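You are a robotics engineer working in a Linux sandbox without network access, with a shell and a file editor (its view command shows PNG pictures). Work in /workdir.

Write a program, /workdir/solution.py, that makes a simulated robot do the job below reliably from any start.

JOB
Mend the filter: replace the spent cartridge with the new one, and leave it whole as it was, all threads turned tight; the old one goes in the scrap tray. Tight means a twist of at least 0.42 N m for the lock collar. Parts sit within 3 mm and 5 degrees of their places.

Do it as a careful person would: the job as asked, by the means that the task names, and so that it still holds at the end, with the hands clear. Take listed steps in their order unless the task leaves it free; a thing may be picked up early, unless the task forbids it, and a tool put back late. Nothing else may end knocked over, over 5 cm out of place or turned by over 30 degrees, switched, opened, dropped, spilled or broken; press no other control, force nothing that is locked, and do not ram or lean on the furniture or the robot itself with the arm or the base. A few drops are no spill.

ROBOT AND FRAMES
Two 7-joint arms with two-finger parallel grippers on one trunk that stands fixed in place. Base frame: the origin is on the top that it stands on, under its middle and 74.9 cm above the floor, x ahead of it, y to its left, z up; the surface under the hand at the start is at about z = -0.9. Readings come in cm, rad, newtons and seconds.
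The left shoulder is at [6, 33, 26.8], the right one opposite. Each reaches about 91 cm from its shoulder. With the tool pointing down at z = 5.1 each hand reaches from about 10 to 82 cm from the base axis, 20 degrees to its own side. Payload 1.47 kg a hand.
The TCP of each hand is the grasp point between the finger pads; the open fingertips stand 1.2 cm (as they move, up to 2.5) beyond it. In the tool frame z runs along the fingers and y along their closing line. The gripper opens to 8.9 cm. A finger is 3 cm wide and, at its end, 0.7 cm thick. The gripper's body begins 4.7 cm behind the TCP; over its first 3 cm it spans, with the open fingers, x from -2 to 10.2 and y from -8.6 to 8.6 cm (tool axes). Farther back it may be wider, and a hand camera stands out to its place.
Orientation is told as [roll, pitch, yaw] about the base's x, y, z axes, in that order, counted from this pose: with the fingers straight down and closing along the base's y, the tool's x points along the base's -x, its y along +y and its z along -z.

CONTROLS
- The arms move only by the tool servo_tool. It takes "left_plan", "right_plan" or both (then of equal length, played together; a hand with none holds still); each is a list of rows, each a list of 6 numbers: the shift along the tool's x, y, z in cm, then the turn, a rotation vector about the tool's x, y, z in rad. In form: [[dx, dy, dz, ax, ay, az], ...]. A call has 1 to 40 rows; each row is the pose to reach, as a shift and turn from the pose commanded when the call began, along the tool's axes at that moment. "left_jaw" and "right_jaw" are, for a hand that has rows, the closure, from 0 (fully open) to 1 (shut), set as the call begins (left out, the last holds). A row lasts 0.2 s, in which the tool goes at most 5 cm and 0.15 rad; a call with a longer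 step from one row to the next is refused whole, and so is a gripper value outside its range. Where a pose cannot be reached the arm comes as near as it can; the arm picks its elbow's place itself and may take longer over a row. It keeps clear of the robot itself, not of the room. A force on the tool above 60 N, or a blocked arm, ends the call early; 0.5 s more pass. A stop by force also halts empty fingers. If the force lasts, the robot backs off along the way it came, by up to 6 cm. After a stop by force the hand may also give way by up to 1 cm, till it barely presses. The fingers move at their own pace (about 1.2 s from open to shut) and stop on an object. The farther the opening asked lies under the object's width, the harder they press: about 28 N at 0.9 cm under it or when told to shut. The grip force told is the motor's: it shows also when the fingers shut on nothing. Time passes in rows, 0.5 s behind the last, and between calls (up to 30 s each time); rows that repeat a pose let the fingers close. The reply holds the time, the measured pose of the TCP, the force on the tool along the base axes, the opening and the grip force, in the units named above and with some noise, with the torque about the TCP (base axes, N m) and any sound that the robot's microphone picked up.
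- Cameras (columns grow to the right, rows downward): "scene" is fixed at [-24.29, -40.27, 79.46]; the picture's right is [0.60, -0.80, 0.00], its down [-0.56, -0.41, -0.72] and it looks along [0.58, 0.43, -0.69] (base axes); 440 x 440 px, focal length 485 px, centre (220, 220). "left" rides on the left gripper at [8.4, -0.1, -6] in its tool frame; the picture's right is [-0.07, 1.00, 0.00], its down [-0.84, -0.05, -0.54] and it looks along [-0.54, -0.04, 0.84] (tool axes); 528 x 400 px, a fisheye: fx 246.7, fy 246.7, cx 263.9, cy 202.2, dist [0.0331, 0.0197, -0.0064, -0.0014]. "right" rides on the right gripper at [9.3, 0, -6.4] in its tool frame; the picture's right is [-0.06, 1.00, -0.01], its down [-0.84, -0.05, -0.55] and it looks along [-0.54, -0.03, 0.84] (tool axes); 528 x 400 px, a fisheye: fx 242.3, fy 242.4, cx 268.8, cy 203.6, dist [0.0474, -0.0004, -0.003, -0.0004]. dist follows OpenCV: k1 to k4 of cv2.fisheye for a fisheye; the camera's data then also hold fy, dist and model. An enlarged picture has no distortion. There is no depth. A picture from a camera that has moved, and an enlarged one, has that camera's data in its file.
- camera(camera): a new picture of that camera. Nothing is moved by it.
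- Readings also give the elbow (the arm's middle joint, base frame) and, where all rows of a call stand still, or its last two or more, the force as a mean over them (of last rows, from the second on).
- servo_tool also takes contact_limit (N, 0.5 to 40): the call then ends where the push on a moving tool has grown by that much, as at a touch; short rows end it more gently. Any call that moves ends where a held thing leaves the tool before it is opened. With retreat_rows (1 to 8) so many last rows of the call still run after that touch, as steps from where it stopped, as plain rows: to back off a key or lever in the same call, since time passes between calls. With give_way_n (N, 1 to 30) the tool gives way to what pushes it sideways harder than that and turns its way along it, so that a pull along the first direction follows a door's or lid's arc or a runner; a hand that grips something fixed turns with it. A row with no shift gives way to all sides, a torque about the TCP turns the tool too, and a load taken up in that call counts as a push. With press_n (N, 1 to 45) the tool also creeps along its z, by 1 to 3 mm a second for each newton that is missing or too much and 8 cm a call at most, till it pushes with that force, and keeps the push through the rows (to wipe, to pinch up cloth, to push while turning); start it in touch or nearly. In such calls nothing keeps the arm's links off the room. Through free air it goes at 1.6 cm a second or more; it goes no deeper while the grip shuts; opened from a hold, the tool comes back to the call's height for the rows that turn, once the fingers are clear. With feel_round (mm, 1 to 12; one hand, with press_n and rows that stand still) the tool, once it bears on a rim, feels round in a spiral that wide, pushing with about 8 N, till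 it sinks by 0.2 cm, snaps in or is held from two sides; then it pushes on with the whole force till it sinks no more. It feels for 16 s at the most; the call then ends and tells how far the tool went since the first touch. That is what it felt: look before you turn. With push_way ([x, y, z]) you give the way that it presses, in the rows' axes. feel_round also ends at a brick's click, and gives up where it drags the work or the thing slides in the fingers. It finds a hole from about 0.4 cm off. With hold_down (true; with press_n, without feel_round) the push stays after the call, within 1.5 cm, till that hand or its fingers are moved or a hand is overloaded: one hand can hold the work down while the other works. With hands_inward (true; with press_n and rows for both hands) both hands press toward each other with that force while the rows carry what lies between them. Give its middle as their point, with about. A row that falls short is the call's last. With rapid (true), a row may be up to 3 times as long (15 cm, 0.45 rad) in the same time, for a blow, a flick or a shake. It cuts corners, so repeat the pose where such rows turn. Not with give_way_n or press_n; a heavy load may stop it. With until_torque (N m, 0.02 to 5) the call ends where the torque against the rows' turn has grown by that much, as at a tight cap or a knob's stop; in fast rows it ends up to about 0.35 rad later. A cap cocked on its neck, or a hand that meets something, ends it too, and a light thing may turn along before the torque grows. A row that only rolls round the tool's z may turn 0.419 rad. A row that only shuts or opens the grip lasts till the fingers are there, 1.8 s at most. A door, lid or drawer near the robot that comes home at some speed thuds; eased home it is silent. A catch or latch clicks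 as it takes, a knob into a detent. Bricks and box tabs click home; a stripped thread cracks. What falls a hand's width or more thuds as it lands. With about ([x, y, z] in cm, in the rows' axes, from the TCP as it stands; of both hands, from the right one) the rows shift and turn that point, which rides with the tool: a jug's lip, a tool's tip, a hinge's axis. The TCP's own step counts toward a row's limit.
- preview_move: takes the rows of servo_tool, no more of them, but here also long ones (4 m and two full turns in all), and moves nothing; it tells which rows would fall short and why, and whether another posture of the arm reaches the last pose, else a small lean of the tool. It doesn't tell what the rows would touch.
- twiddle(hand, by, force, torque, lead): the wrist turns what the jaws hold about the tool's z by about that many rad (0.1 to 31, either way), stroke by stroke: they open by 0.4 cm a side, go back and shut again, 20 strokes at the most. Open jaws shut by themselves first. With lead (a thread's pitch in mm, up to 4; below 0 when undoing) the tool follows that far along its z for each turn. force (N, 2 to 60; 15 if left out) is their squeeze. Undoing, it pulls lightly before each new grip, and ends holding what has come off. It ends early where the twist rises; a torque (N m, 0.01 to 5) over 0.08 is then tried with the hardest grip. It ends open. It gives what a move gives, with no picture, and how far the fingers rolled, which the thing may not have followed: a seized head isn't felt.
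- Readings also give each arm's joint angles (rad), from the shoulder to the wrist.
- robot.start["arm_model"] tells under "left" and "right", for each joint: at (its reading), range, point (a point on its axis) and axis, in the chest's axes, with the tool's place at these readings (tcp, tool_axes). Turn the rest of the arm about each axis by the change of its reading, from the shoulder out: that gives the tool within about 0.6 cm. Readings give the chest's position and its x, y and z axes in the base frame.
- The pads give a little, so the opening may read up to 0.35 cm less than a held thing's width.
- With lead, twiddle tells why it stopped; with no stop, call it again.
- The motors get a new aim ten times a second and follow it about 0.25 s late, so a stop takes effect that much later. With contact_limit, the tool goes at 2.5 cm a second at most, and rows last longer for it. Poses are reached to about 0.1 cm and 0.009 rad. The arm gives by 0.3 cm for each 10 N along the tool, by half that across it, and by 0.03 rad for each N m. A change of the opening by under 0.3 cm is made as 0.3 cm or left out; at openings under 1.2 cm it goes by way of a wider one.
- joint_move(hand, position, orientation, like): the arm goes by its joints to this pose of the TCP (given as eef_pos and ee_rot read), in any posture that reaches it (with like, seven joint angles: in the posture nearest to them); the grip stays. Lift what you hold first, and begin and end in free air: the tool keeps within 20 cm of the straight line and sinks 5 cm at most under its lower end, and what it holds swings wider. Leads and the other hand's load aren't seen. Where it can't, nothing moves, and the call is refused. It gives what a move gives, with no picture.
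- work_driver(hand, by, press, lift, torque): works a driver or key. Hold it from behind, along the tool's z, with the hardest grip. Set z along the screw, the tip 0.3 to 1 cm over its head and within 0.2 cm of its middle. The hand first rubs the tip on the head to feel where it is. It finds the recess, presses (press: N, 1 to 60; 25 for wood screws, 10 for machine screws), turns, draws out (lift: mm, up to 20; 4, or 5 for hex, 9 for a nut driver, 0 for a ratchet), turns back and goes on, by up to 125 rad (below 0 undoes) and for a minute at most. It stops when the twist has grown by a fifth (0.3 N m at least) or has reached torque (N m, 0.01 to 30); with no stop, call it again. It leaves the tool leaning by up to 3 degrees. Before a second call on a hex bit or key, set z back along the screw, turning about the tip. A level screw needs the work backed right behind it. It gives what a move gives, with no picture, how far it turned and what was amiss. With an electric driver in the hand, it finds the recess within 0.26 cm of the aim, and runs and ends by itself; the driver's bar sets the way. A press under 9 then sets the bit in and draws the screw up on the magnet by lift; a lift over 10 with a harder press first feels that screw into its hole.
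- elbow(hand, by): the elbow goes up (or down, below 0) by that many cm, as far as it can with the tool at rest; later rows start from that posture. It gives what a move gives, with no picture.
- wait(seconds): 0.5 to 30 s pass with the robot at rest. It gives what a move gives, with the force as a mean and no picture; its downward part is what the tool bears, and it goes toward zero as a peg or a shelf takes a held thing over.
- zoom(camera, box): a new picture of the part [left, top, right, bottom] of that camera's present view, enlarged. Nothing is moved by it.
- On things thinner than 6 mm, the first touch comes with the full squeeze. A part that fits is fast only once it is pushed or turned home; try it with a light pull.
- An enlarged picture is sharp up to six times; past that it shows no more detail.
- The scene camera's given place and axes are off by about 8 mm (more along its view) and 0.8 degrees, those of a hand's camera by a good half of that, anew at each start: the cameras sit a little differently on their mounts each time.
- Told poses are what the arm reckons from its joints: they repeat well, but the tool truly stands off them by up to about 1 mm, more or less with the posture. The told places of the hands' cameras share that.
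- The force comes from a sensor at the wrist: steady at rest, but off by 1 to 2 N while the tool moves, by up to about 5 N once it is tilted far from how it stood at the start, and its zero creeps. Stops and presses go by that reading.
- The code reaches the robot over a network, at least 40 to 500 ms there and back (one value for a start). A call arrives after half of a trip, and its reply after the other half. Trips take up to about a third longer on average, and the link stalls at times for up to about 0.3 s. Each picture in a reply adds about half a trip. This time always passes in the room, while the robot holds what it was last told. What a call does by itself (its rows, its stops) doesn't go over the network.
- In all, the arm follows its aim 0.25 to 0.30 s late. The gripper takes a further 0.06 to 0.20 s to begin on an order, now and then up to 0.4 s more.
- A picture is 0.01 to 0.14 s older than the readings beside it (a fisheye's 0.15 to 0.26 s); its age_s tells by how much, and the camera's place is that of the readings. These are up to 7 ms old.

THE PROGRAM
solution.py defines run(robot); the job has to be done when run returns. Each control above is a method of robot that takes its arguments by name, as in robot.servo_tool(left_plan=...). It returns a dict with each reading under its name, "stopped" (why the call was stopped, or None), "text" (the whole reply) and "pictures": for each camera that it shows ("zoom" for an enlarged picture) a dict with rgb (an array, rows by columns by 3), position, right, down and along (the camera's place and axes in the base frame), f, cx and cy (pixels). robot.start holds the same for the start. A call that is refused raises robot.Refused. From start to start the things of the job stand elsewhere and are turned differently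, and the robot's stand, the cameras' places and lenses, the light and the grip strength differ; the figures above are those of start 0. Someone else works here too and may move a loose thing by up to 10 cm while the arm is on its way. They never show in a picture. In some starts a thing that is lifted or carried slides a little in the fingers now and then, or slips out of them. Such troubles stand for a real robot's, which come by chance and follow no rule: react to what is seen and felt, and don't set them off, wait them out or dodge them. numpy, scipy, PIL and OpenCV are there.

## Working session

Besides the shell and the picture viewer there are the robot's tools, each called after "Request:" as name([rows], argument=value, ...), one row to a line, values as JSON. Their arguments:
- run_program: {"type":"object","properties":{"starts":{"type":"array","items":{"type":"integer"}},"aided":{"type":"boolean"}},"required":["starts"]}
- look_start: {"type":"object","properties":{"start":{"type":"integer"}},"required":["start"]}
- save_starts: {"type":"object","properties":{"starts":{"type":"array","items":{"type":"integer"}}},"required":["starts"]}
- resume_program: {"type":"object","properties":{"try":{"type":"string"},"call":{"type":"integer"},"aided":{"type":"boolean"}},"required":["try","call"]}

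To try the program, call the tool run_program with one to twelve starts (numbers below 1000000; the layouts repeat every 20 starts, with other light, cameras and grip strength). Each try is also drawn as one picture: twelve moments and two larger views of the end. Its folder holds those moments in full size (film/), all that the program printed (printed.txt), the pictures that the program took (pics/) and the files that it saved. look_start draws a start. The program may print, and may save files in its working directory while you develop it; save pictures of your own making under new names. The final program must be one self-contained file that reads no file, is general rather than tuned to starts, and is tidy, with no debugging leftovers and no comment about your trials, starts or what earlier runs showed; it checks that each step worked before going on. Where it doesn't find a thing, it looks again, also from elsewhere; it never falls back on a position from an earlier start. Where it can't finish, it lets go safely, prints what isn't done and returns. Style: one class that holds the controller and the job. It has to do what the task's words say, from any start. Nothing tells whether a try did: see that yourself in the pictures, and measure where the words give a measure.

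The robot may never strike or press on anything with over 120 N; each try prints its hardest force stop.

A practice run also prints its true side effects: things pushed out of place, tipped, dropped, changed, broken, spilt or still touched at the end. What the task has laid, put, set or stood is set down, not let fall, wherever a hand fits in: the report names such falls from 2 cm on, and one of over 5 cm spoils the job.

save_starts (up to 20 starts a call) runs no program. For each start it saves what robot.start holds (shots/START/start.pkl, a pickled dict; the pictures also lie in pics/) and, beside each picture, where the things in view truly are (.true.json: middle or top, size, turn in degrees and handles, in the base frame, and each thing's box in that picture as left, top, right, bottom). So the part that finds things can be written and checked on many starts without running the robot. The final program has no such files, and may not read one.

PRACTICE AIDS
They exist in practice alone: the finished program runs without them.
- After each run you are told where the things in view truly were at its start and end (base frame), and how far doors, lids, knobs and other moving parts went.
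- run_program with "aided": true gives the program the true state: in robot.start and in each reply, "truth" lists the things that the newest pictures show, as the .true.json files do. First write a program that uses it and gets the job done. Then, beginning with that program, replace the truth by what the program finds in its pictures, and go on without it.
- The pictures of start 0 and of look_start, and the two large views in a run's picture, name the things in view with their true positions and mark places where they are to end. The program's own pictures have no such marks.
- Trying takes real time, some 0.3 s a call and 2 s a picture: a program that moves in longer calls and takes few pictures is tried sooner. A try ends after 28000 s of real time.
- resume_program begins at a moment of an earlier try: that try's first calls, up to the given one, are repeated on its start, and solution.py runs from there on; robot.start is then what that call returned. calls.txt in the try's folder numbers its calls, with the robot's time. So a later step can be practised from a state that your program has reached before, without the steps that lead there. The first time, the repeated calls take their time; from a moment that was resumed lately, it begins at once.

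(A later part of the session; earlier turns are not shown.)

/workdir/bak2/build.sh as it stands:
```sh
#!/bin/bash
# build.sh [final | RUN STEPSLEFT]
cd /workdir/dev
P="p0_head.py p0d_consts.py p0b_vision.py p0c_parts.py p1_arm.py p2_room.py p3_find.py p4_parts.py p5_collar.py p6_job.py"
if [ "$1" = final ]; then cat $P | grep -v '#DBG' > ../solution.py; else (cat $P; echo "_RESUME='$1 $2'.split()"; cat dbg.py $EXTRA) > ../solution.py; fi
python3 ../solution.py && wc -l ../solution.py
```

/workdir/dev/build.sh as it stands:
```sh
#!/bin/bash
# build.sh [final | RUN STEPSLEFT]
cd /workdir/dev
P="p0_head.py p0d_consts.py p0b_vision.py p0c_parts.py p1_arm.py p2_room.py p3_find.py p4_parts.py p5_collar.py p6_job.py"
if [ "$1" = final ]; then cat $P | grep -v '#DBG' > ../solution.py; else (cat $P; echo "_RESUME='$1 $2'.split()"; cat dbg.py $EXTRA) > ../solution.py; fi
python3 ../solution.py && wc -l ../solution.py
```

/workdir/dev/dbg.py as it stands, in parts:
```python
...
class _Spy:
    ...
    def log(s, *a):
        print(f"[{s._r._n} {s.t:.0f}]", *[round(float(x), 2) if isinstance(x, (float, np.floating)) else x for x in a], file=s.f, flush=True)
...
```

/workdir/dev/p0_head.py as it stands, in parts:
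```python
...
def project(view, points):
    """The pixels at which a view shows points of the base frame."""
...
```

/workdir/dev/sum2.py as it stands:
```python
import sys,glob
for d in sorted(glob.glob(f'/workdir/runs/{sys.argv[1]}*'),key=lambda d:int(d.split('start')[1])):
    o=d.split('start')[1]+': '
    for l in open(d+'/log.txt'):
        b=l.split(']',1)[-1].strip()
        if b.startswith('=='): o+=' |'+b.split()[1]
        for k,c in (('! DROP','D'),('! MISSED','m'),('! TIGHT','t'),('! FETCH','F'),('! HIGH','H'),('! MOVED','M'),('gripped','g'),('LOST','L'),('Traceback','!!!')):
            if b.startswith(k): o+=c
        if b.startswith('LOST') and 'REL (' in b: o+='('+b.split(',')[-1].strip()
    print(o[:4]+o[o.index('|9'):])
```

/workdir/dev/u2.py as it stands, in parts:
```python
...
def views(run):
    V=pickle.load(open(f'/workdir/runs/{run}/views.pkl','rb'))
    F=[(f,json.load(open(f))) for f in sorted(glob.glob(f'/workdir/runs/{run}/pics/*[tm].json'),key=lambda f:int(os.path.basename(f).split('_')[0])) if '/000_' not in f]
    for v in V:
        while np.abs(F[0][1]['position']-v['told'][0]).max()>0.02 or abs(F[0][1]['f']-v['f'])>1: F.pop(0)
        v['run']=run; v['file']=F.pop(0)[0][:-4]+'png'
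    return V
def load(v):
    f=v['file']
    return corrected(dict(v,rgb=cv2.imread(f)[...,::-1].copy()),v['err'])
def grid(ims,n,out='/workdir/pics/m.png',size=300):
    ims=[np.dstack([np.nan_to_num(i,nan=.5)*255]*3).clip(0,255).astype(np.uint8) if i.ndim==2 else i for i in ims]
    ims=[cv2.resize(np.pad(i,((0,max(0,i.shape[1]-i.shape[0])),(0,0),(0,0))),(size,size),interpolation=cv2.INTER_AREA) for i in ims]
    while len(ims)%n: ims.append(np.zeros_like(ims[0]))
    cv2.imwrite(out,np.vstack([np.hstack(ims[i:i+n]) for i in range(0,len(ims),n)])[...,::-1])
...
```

View /workdir/pics/m.png

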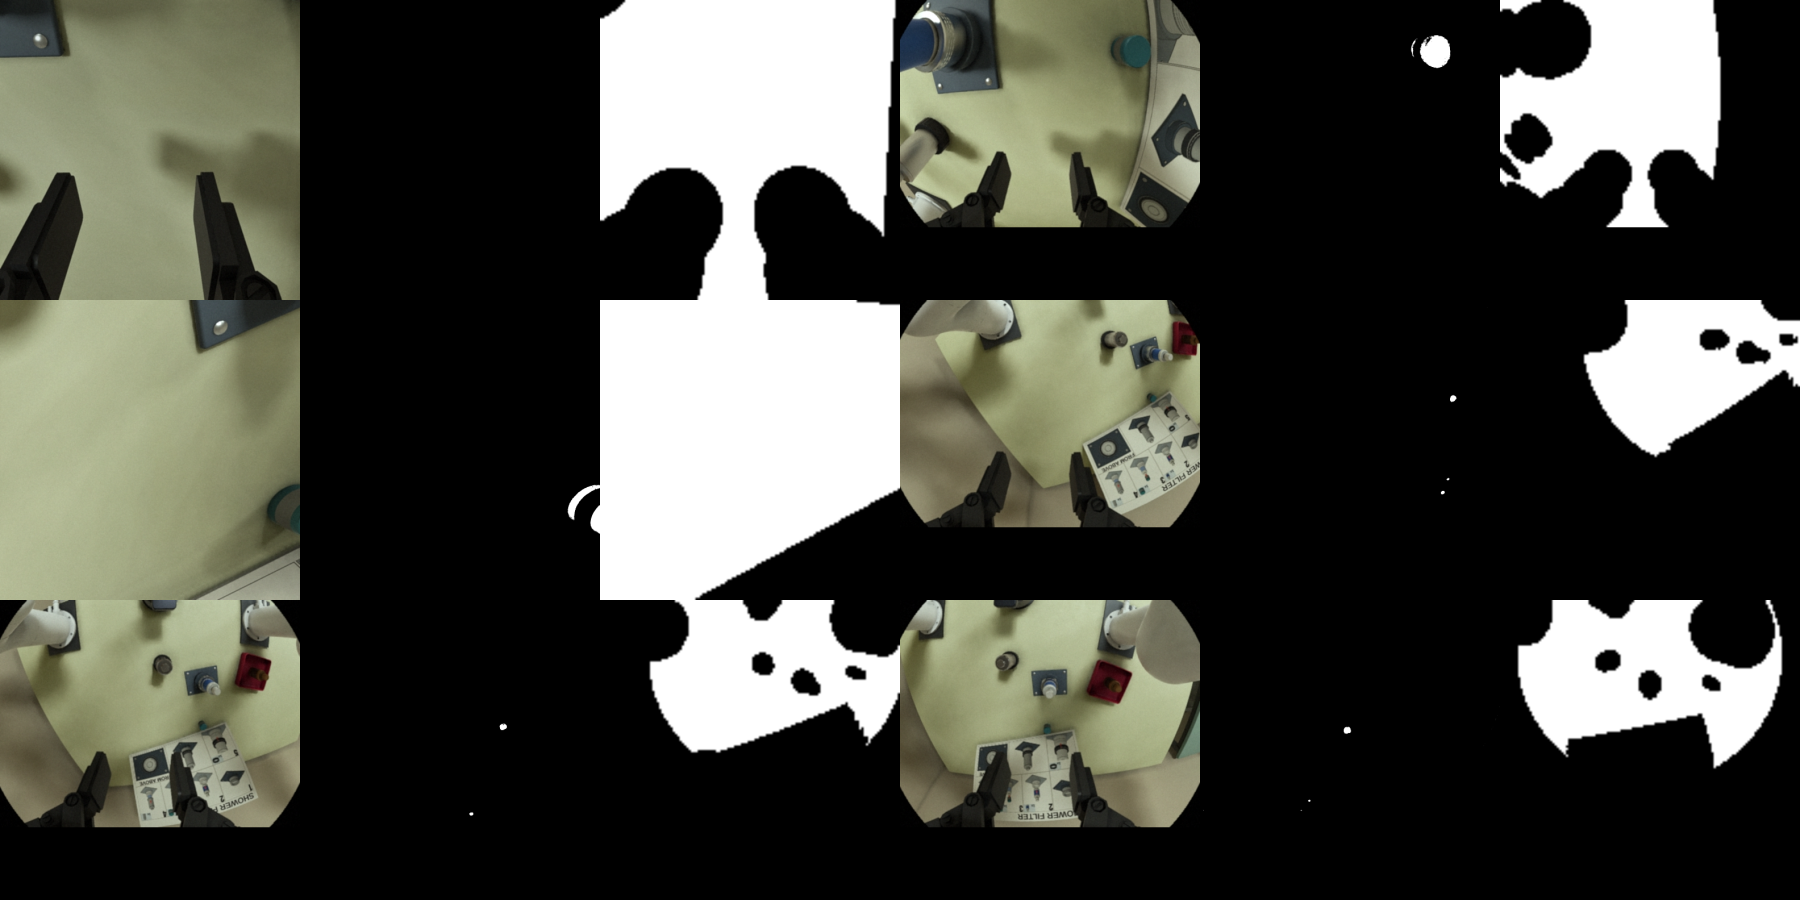

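```bash
cd /workdir && cat dev/p0b_vision.py; for s in 109; do echo ==== $s; grep -v '^\[[0-9]* [0-9]*\]      [0-9]' runs/034_start$s/log.txt | grep -n -A28 'DROP screen' | cut -c1-200; done;  grep -A45 '== 2' runs/034_start110/log.txt | cut -c1-220
```

```text
RIVETS = np.array([[5.0, 3.5], [-5.0, 3.5], [-5.0, -3.5], [5.0, -3.5]])
RIVET_HEIGHT, PLATE_HEIGHT = 0.65, 0.6
PLATE_HALF = np.array([6.0, 4.5])
FILTER_HEIGHT = 15.4


def tones(view):
    """Redness, blueness and lightness of each pixel, as logarithms against the table's colour."""
    light = np.log(cv2.GaussianBlur(view["rgb"].astype(np.float32), (0, 0), 0.7) + 8.0)
    level = light.min(axis=2)
    low, high = np.percentile(level, [65, 90])
    light -= np.median(light[(level >= low) & (level <= high)], axis=0)
    return light[..., 0] - light[..., 1], light[..., 2] - light[..., 1], light.mean(axis=2)


def plan_grid(middle, reach, step):
    """The [x, y] of the cells of a square plan."""
    ticks = np.arange(-reach, reach + step / 2, step)
    return np.dstack(np.meshgrid(ticks, ticks)) + middle[:2]


def from_above(view, image, cells, z):
    """What an image of the view holds for the cells of a plan at the height z; zero outside of it."""
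    flat = cells.reshape(-1, 2)
    pixels = project(view, np.c_[flat, np.full(len(flat), z)]).reshape(cells.shape).astype(np.float32)
    return cv2.remap(image.astype(np.float32), pixels, None, cv2.INTER_LINEAR)


def disc(radius):
    return cv2.getStructuringElement(cv2.MORPH_ELLIPSE, (2 * radius + 1, 2 * radius + 1))


def peaks(score, apart, least):
    """Index arrays of the local maxima of a score, best first."""
    rows, columns = np.nonzero((score == ndimage.maximum_filter(score, 2 * apart + 1)) & (score > least))
    kept = []
    for index in np.argsort(-score[rows, columns]):
        if all(np.hypot(rows[index] - rows[other], columns[index] - columns[other]) > apart for other in kept):
            kept.append(index)
    return rows[kept], columns[kept]


def matched_points(views):
    """Points in space, from the features that two successive views share."""
    sift = cv2.SIFT_create(contrastThreshold=0.02)
    features = [sift.detectAndCompute(cv2.cvtColor(view["rgb"], cv2.COLOR_RGB2GRAY), None) for view in views]
    points = []
    for one, two, (keys1, marks1), (keys2, marks2) in zip(views, views[1:], features, features[1:]):
        if min(len(keys1), len(keys2)) < 2:
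            continue
        for best, second in cv2.BFMatcher().knnMatch(marks1, marks2, k=2):
            if best.distance < 0.85 * second.distance:
                ways = np.c_[rays(one, keys1[best.queryIdx].pt)[0], -rays(two, keys2[best.trainIdx].pt)[0]]
                base = two["position"] - one["position"]
                depths = np.linalg.lstsq(ways, base, rcond=None)[0]
                if np.linalg.norm(ways @ depths - base) < 0.8 and 15.0 < depths.min() < 100.0:
                    points.append(one["position"] + depths[0] * ways[:, 0])
    return np.reshape(points, (-1, 3))


def find_leaflet(views):
    """The leaning face of the leaflet: a point on it, its normal, its level direction and half its width."""
    points = matched_points(views)
    points = points[(points[:, 2] > 0.0) & (points[:, 2] < 32.0)]
    chance, face = np.random.default_rng(0), points[:0]
    for _ in range(1500 if len(points) >= 3 else 0):
        first, second, third = points[chance.choice(len(points), 3, replace=False)]
        normal = np.cross(second - first, third - first)
        normal /= max(np.linalg.norm(normal), 1e-9)
        if 0.25 < abs(normal[2]) < 0.8:
            near = points[np.abs((points - first) @ normal) < 0.6]
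            face = near if len(near) > len(face) else face
    if len(face) < 20:
        return None
    normal = np.linalg.svd(face - face.mean(axis=0))[2][2]
    normal *= np.sign(normal[2])
    level = np.cross(UP, normal) / np.linalg.norm(normal[:2])
    low, high = np.percentile((face - face.mean(axis=0)) @ level, [2, 98])
    return {"point": face.mean(axis=0) + level * (low + high) / 2, "normal": normal, "level": level,
            "half": max(46.0 - (high - low) / 2, (high - low) / 2 + 4.0)}


def find_plates(views):
    """The places that may be the filter's dark blue plate, likeliest first."""
    cells = plan_grid(np.array([35.0, 0.0]), 45.0, 0.5)
    dark, seen = np.zeros(cells.shape[:2]), np.full(cells.shape[:2], 0.5)
    for view in views:
        red, blue, light = tones(view)
        dark += from_above(view, (light < -0.4) * np.clip((blue - red + 0.1) / 0.3, 0.0, 1.0), cells, 0.0)
        seen += from_above(view, np.ones_like(light), cells, 0.0)
    score = cv2.filter2D(dark / seen, -1, disc(14) / disc(14).sum())
    return cells[peaks(score, 14, 0.15)]


def outline_tray(views, table):
    """The red tray's middle, the direction of one side and its half sizes; None if no view shows it whole."""
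    found = []
    for view in views:
        mask = cv2.morphologyEx((tones(view)[0] > 0.45).astype(np.uint8), cv2.MORPH_OPEN, disc(2))
        for outline in cv2.findContours(mask, cv2.RETR_EXTERNAL, cv2.CHAIN_APPROX_NONE)[0]:
            rim = on_level(view, outline[:, 0], table + 2.6)[:, :2].astype(np.float32)
            middle, size, angle = cv2.minAreaRect(rim)
            if 9.0 < min(size) and max(size) < 18.0 and cv2.contourArea(rim) > 0.7 * size[0] * size[1]:
                slant = np.linalg.norm(middle - view["position"][:2]) / (view["position"][2] - table)
                found.append((slant, {"middle": np.array(middle), "turn": np.radians(angle), "half": np.array(size) / 2,
                                      "floor": table + 0.35, "top": table + 3.2}))
    return min(found, key=lambda pair: pair[0])[1] if found else None


def find_rivets(view, near):
    """The pixels of the small bright discs on dark ground around a place on the table."""
    cells = plan_grid(near, 9.5, 0.05)
    light = from_above(view, tones(view)[2], cells, 0.0)
    bright = np.clip(cv2.morphologyEx(light, cv2.MORPH_TOPHAT, disc(11)) / 0.3 - 0.3, 0.0, 1.0)
    core = np.pad(disc(8), 6).astype(np.float32)
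    ring = disc(14) - np.pad(disc(9), 5).astype(np.float32)
    score = cv2.GaussianBlur(cv2.filter2D(bright, -1, core / core.sum() - 1.5 * ring / ring.sum()), (0, 0), 1.0)
    places = cells[peaks(score, 20, 0.45)]
    return project(view, np.c_[places, np.zeros(len(places))])


def rivet_places(x, y, table, turn, scale):
    flat = [x, y] + scale * RIVETS @ [heading(turn), heading(turn + np.pi / 2)]
    return np.c_[flat, np.full(4, table + scale * RIVET_HEIGHT)]


def match_rivets(views, near):
    """A rough [x, y, table, turn, scale] of the plate, and (view, rivet's number, pixel) of each rivet seen."""
    spots = [(view, pixel) for view in views for pixel in find_rivets(view, near)]
    if len(spots) < 3:
        return None, []
    places = np.array([on_level(view, pixel, 0.0)[0, :2] for view, pixel in spots])
    middles = plan_grid(near, 3.0, 0.4).reshape(-1, 2)
    best, plate = -1.0, None
    for turn in np.arange(0.0, np.pi, 0.05):
        for scale in (0.88, 0.94, 1.0, 1.06, 1.12):
            corners = middles[:, None] + rivet_places(0, 0, 0, turn, scale)[:, :2]
            score = np.exp(-((corners[:, :, None] - places) ** 2).sum(axis=3)).sum(axis=(1, 2))
            if score.max() > best:
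                best, plate = score.max(), np.r_[middles[score.argmax()], -RIVET_HEIGHT, turn, scale]
    gaps = np.linalg.norm(places[:, None] - rivet_places(*plate)[:, :2], axis=2)
    return plate, [(view, gap.argmin(), pixel) for (view, pixel), gap in zip(spots, gaps) if gap.min() < 1.6]


def corrected(view, error):
    """The view with the camera shifted and turned on its mount by an error in the tool's axes."""
    (place, axes), tool = view["told"], view["tool"][1]
    return dict(view, position=place + tool @ error[:3], axes=Rotation.from_rotvec(tool @ error[3:]).as_matrix() @ axes)


def fit_plate(plate, sightings, top=None):
    """Fits the plate and the camera's mount error to the rivets seen, and to the filter's top if it was felt."""
    def misses(values):
        corners = rivet_places(*values[:5])
        return np.array([(on_level(corrected(view, values[5:]), pixel, corners[0, 2])[0] - corners[number])[:2]
                         for view, number, pixel in sightings])

    def residuals(values):
        felt = 0.0 if top is None else (values[2] + FILTER_HEIGHT * values[4] - top) / 0.03
        soft = np.arcsinh(misses(values).ravel() / 0.05)
        return np.r_[soft, values[5:8] / 0.4, values[8:] / 0.008, felt]

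    values = optimize.least_squares(residuals, np.r_[plate, np.zeros(6)], x_scale=[1, 1, 1, .1, .1, 1, 1, 1, .02, .02, .02]).x
    return values[:5], values[5:], int((np.linalg.norm(misses(values), axis=1) < 0.2).sum())


==== 109
83:[174 349] ! DROP screen [ 30.71 -12.63  19.41   0.49   0.  ]
84-[175 350]       T sediment screen [56.4, -53.2, 1.0] tilt 83 [-0.9, 2.9]
85-[175 350]       TEXT heard: thud
86-[176 350]    carried [ 30.72 -19.09  19.34] F [-0.2 -0.3 -0.2] gap 4.03 0.1 REL None
87-[178 352]    LOST [ 30.73 -19.04  19.35] F [-0.1 -0.4 -0.2] gap 2.03 0.1 REL None
88-[181 359]   fit screen 35 0.0 [ 33.39 -16.7   -0.81] [-0.    0.    1.05]
89-[182 359]   fit screen 36 -1.0 None None
90-[185 370]   fit screen 37 0.0 [ 32.   -16.61  -0.81] [-0.    0.    1.05]
91-[186 370]   fit screen 38 -1.0 None None
92-[187 373]   elbow -17.37 [ -3.4  -47.8   50.81] [ 0.93 -0.8  -0.26  2.23 -0.19  1.7  -2.17] [ 0.01 -0.01  0.08] None
93-[189 375]   fit screen 39 0.0 [ 31.66 -16.29  -0.81] [-0.    0.    1.05]
94-[190 375]   fit screen 40 -1.0 None None
95-[192 379]   fit screen 41 0.0 [ 33.22 -16.28  -0.81] [-0.    0.    1.05]
96-[193 379]   fit screen 42 -1.0 None None
97-[195 384]   fit screen 43 0.0 [ 28.81 -18.45  -0.81] [0.   0.   1.05]
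98-[196 384]   fit screen 44 -1.0 None None
99-[198 388]   fit screen 45 0.0 [ 31.13 -15.38  -0.81] [-0.   -0.    1.05]
100-[199 388]       T sediment screen [77.9, -61.5, 0.0] tilt 111 [-2.4, 2.4]
101-[199 388] ! MOVED sediment screen [56.4, -53.2, 1.0] [77.9, -61.5, 0.0] 111 hand [42.05  0.03 38.02]
102-[199 388]   fit screen 46 -1.0 None None
103-[201 392]   fit screen 47 0.0 [ 29.89 -17.08  -0.81] [-0.    0.    1.05]
104-[202 392]   fit screen 48 -1.0 None None
[350 678] == 2 put the bowl back call 349
[352 680]   fit bowl 85 0.4 [17.57 -9.27 -0.26] [-0.   -0.    1.08]
[356 689]    gripped [17.54 -9.26  7.27] F [-0.6 -0.7  0.6] gap 4.8 24.4 REL (array([-0.05, -0.02, -0.06]), 0)
[357 692]       T filter bowl [17.5, -9.2, 7.8] tilt 0 [2.4, 13.3]
[357 692]       T lock collar [17.5, -9.3, 2.3] tilt 0 [1.2, 3.3]
[359 693]    carry [17.59 -9.27  9.78] F [-0.7 -0.6 -0.9] gap 4.8 25.0 REL (array([-0.05, -0.07, -0.05]), 0)
[360 697]       T filter bowl [31.0, -3.3, 23.8] tilt 0 [18.3, 29.3]
[360 697]       T lock collar [31.0, -3.3, 18.2] tilt 0 [17.1, 19.3]
[361 697]    carried [31.02 -3.34 25.76] F [-1.  -0.7 -0.4] gap 4.8 25.1 REL (array([ 0.04, -0.03, -0.07]), 0)
[363 706]       T new cartridge [30.9, -3.7, 9.0] tilt 5 [4.0, 13.9]
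[363 706]       T sediment screen [30.8, -4.0, 12.5] tilt 5 [10.7, 14.3]
[363 706] ! MOVED sediment screen [31.0, -3.4, 12.4] [30.8, -4.0, 12.5] 5 hand [31.01 -3.34 25.77]
[363 706]       T filter bowl [30.7, -4.2, 12.3] tilt 6 [6.5, 18.1]
[363 706]       T lock collar [30.8, -3.6, 6.7] tilt 6 [5.2, 8.3]
[363 706]   short [30.99 -3.36 12.75  1.32  0.  ] [30.99 -3.31 13.97  1.32  0.  ] stopped in row 34 (right hand): the force on the tool passed its limit at 60 N (the readings are from after the stop); the commanded pose 
[364 706]    lowered [30.99 -3.31 13.97] F [-1.  -0.7 -0.7] gap 4.8 24.1 REL (array([-0.93, -0.06, -0.36]), 6)
[364 706]   left 1.09
[366 712]       T filter bowl [30.8, -4.0, 11.1] tilt 5 [5.3, 16.8]
[366 712]       T lock collar [31.0, -3.5, 5.5] tilt 5 [4.1, 7.0]
[366 712]   short [30.99 -3.31 13.97  1.32  0.  ] [31.1  -3.14 12.74  1.32  0.02] None
[366 712]   pressed 6 [ 0.11  0.21 -0.14 -0.    0.02] [-1.2  0.4  5.2]
[367 717]   pressed 2 [ 0.04  0.24 -0.13 -0.    0.01] [-1.1 -0.5  1.1]
[368 717]    seated [31.03 -3.11 12.75] F [-1.1 -0.5  1.1] gap 4.8 24.2 REL (array([-0.93, -0.09, -0.37]), 6)
[369 719]       T new cartridge [31.0, -3.3, 8.8] tilt 0 [4.1, 13.6]
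[369 719]       T sediment screen [31.0, -3.3, 12.4] tilt 0 [10.8, 14.0]
[369 719] ! MOVED sediment screen [30.8, -4.0, 12.5] [31.0, -3.3, 12.4] 0 hand [31.03 -3.11 12.75]
[369 719]       T filter bowl [31.0, -3.2, 10.9] tilt 0 [5.4, 16.4]
[369 719] ! MOVED filter bowl [30.7, -4.0, 11.1] [31.0, -3.2, 10.9] 0 hand [31.03 -3.11 12.75]
[369 719]       T lock collar [31.0, -3.3, 5.3] tilt 0 [4.2, 6.4]
[374 728]   short [30.99 -3.35 15.79  1.32  0.  ] [31.01 -3.31 18.76  1.32  0.  ] stopped in row 12 (right hand): TOUCH
[375 729]   top -0.04
[375 729] == 1 screw the lock collar tight call 374
```

```bash
cd /workdir && grep -h -A14 '== 2' runs/031*/log.txt | grep -E 'left' | tr '\n' ' '; echo; python3 dev/sum2.py 031; python3 dev/sum2.py 026; dev/build.sh 034_start110 1; cat > /tmp/a.py <<'E'
exec(open('/workdir/dev/u2.py').read())
V=views('034_start110'); ims=[]
for i in range(len(V)-12,len(V)):
    v=load(V[i]); ims+=[v['rgb']]; print(i,v['n'])
grid(ims,4,size=400)
E
python3 /tmp/a.py
```

```text
[232 437]   left -0.01 [226 421]   left 0.02 [223 435]   left 0.08 [283 575]   left -0.04 [228 432]   left 0.04 [254 560]   left -0.01 [222 421]   left 0.02 [249 475]   left 4.99 
72: |9g |8 |7g |6g |5g |4g |3g |2g |1
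74: |9 |8 |7g |6g |5g |4g |3g |2g |1
76: |9 |8 |7g |6g |5g |4g |3g |2g |1
83: |9 |8 |7g |6g |5g |4g |3g |2g |1
84: |9 |8 |7g |6g |5g |4g |3g |2g |1
85: |9 |8 |7g |6g |5g |4g |3g |2g |1
86: |9 |8 |7g |6g |5g |4g |3g |2g |1
87: |9g |8 |7g |6g |5g |4g |3g |2g |1
88: |9 |8 |7g |6g |5g |4g |3g |2g |1
89: |9g |8 |7g |6g |5g |4g |3g |2g |1
90: |9 |8t |7g |6g |5g |4gM |3g |2g |1t
91: |9g |8 |7g |6g |5g |4g |3g |2g |1
72: |9g |8 |7g |6g |5g |4g |3g |2g |1
73: |9 |8 |7g |6g |5g |4g |3g |2g |1
74: |9 |8 |7g |6g |5g |4g |3g |2g |1
75: |9g |8 |7g |6g |5g |4g |3g |2gL(0)g |1
76: |9 |8 |7g |6g |5g |4gL(90)tmttmttmttmttmttmttm
77: |9 |8 |7g |6g |5g |4g |3g |2g |1
78: |9g |8 |7g |6g |5g |4g |3Mttgt |2g |1
79: |9 |8 |7g |6g |5g |4g |3g |2g |1
80: |9 |8 |7g |6g |5g |4g |3g |2g |1
81: |9g |8 |7gL(0)g |6g |5g |4tg |3g |2g |1
82: |9 |8 |7g |6g |5g |4g |3g |2g |1
83: |9 |8 |7g |6g |5g |4gL(90)gtgMg |3g |2g |1
1240 ../solution.py
81 336
82 339
83 343
84 346
85 352
86 356
87 359
88 361
89 364
90 368
91 371
92 378
```

View /workdir/pics/m.png

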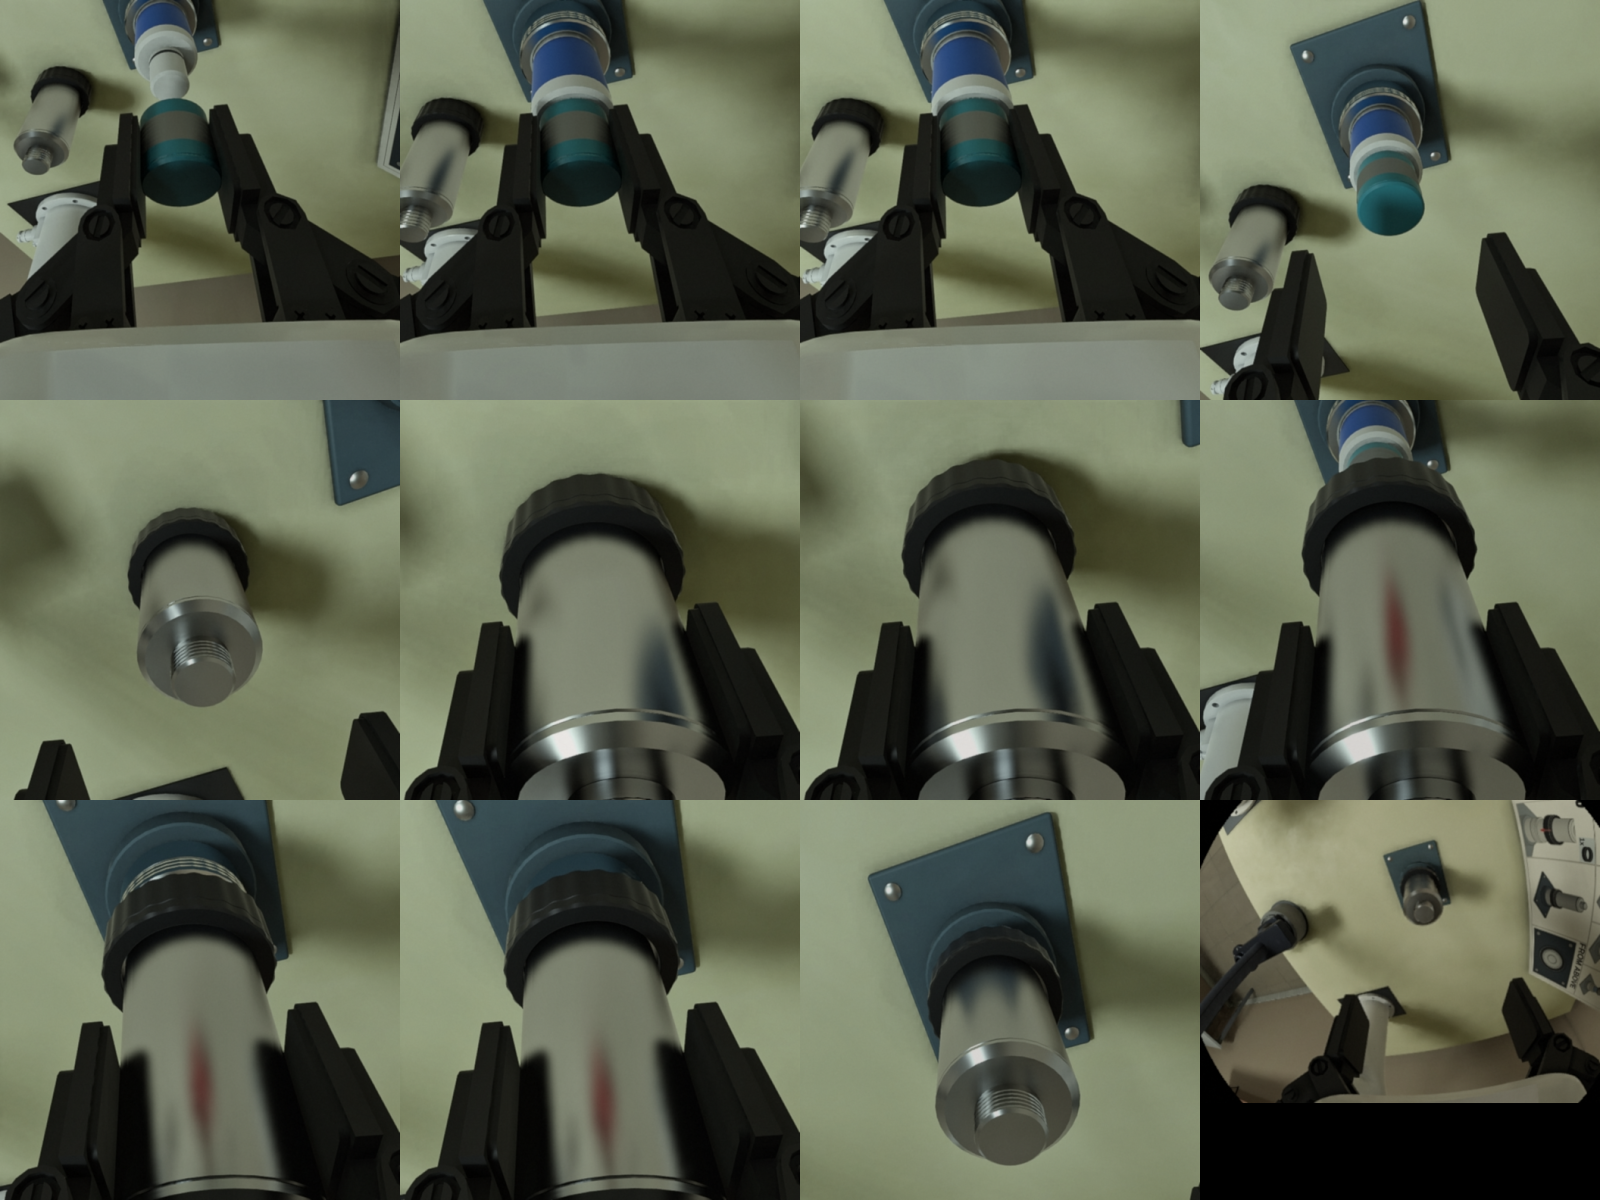

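Request:
resume_program(try="034_start110", call=374, aided=true)

```text
start 110: the program ran to its end; ended at 1569 s after 585 calls; force stops 1, the hardest at 60 N; side effects: none; picture: runs/035_start110/film.png
truly, at the start (base frame, cm): new cartridge middle [37.8, -8.8, 4.6], turned 22.0 degrees; filter bowl middle [31.0, -3.4, 10.9], turned -94.0 degrees; lock collar middle [31.0, -3.4, 5.3], turned -94.0 degrees; scrap top [35.1, 24.6, 0.2], turned -62.0 degrees; leaflet middle [62.1, -15.4, 13.5], turned -91.0 degrees; scrap tray middle [35.1, 24.6, 1.4], turned -62.0 degrees
truly, at the end (base frame, cm): new cartridge middle [31.0, -3.3, 8.8], turned 15.0 degrees; filter bowl middle [31.0, -3.3, 10.9], turned 52.0 degrees; lock collar middle [31.0, -3.4, 5.3], turned 41.0 degrees; spent cartridge middle [35.2, 24.5, 5.0], turned -98.0 degrees; scrap top [35.1, 24.6, 0.2], turned -62.0 degrees; leaflet middle [62.1, -15.4, 13.5], turned -91.0 degrees; scrap tray middle [35.1, 24.6, 1.4], turned -62.0 degrees
Stopped: the collar doesn't come tight. Not done: screw the lock collar tight.
```

```bash
cd /workdir && cat > /tmp/a.py <<'E'
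import glob,re,numpy as np
np.set_printoptions(precision=2,suppress=True)
for pat in ('02[3-9]','031','03[2-4]'):
    J=[]
    for f in glob.glob(f'runs/{pat}*/log.txt'):
        for l in open(f):
            for g in re.findall(r'\[([^\[\]]*)\]',l):
                v=g.split()
                if len(v)==7 and ('pull' in l or 'elbow' in l): J.append([float(x) for x in v])
    J=np.array(J); print(pat,len(J)); print(np.percentile(J,[0,1,50,99,100],axis=0))
E
python3 /tmp/a.py; cat > /tmp/b.py <<'E'
exec(open('/workdir/dev/u2.py').read())
ims=[]
for r in sorted(glob.glob('/workdir/runs/034*'))+sorted(glob.glob('/workdir/runs/033*'))[:2]:
    V=views(os.path.basename(r)); L=V[-1]['leaflet']; tb=V[-1]['plate'][2]
    v=load(dict(V[1],err=V[-1]['err'])); im=v['rgb'].copy()
    down=np.cross(L['level'],L['normal']); 
    for off,c in ((0,(255,0,0)),(1.5,(0,0,255))):
        p=L['point']+off*L['normal']; p=p+down*(tb-p[2])/down[2]
        px=project(v,p+np.linspace(-1,1,30)[:,None]*L['half']*L['level'])
        cv2.polylines(im,[px.round().astype(np.int32)],False,c,1)
    ims.append(im[20:340,100:420])
grid(ims,4,size=480)
E
python3 /tmp/b.py
```

```text
02[3-9] 376
[[-0.58 -2.02 -0.96  1.17 -2.23  0.35 -2.4 ]
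 [-0.36 -2.   -0.81  1.38 -2.21  0.5  -2.37]
 [ 0.66  0.52  0.26  2.08  0.19  1.43  0.42]
 [ 1.21  1.42  3.06  3.07  0.74  2.43  2.27]
 [ 2.49  1.42  3.06  3.16  2.24  2.43  2.65]]
031 206
[[-2.18 -0.79 -0.75  1.37 -2.23  0.32 -2.33]
 [-1.94 -0.79 -0.72  1.38 -2.21  0.34 -2.31]
 [ 0.68  0.58  0.36  1.98  0.16  1.4   0.46]
 [ 1.11  0.96  2.76  2.95  2.24  1.69  2.08]
 [ 1.13  0.98  3.    2.98  2.28  1.77  2.18]]
03[2-4] 756
[[-3.03 -2.02 -2.9   1.38 -3.06 -1.66 -3.08]
 [-2.1  -1.61 -2.17  1.38 -2.75 -1.65 -3.06]
 [ 0.67  0.39  0.18  2.23  0.17  1.25  0.23]
 [ 3.04  0.93  2.8   3.16  2.61  1.73  2.75]
 [ 3.06  1.75  3.    3.16  2.97  2.02  3.  ]]
```

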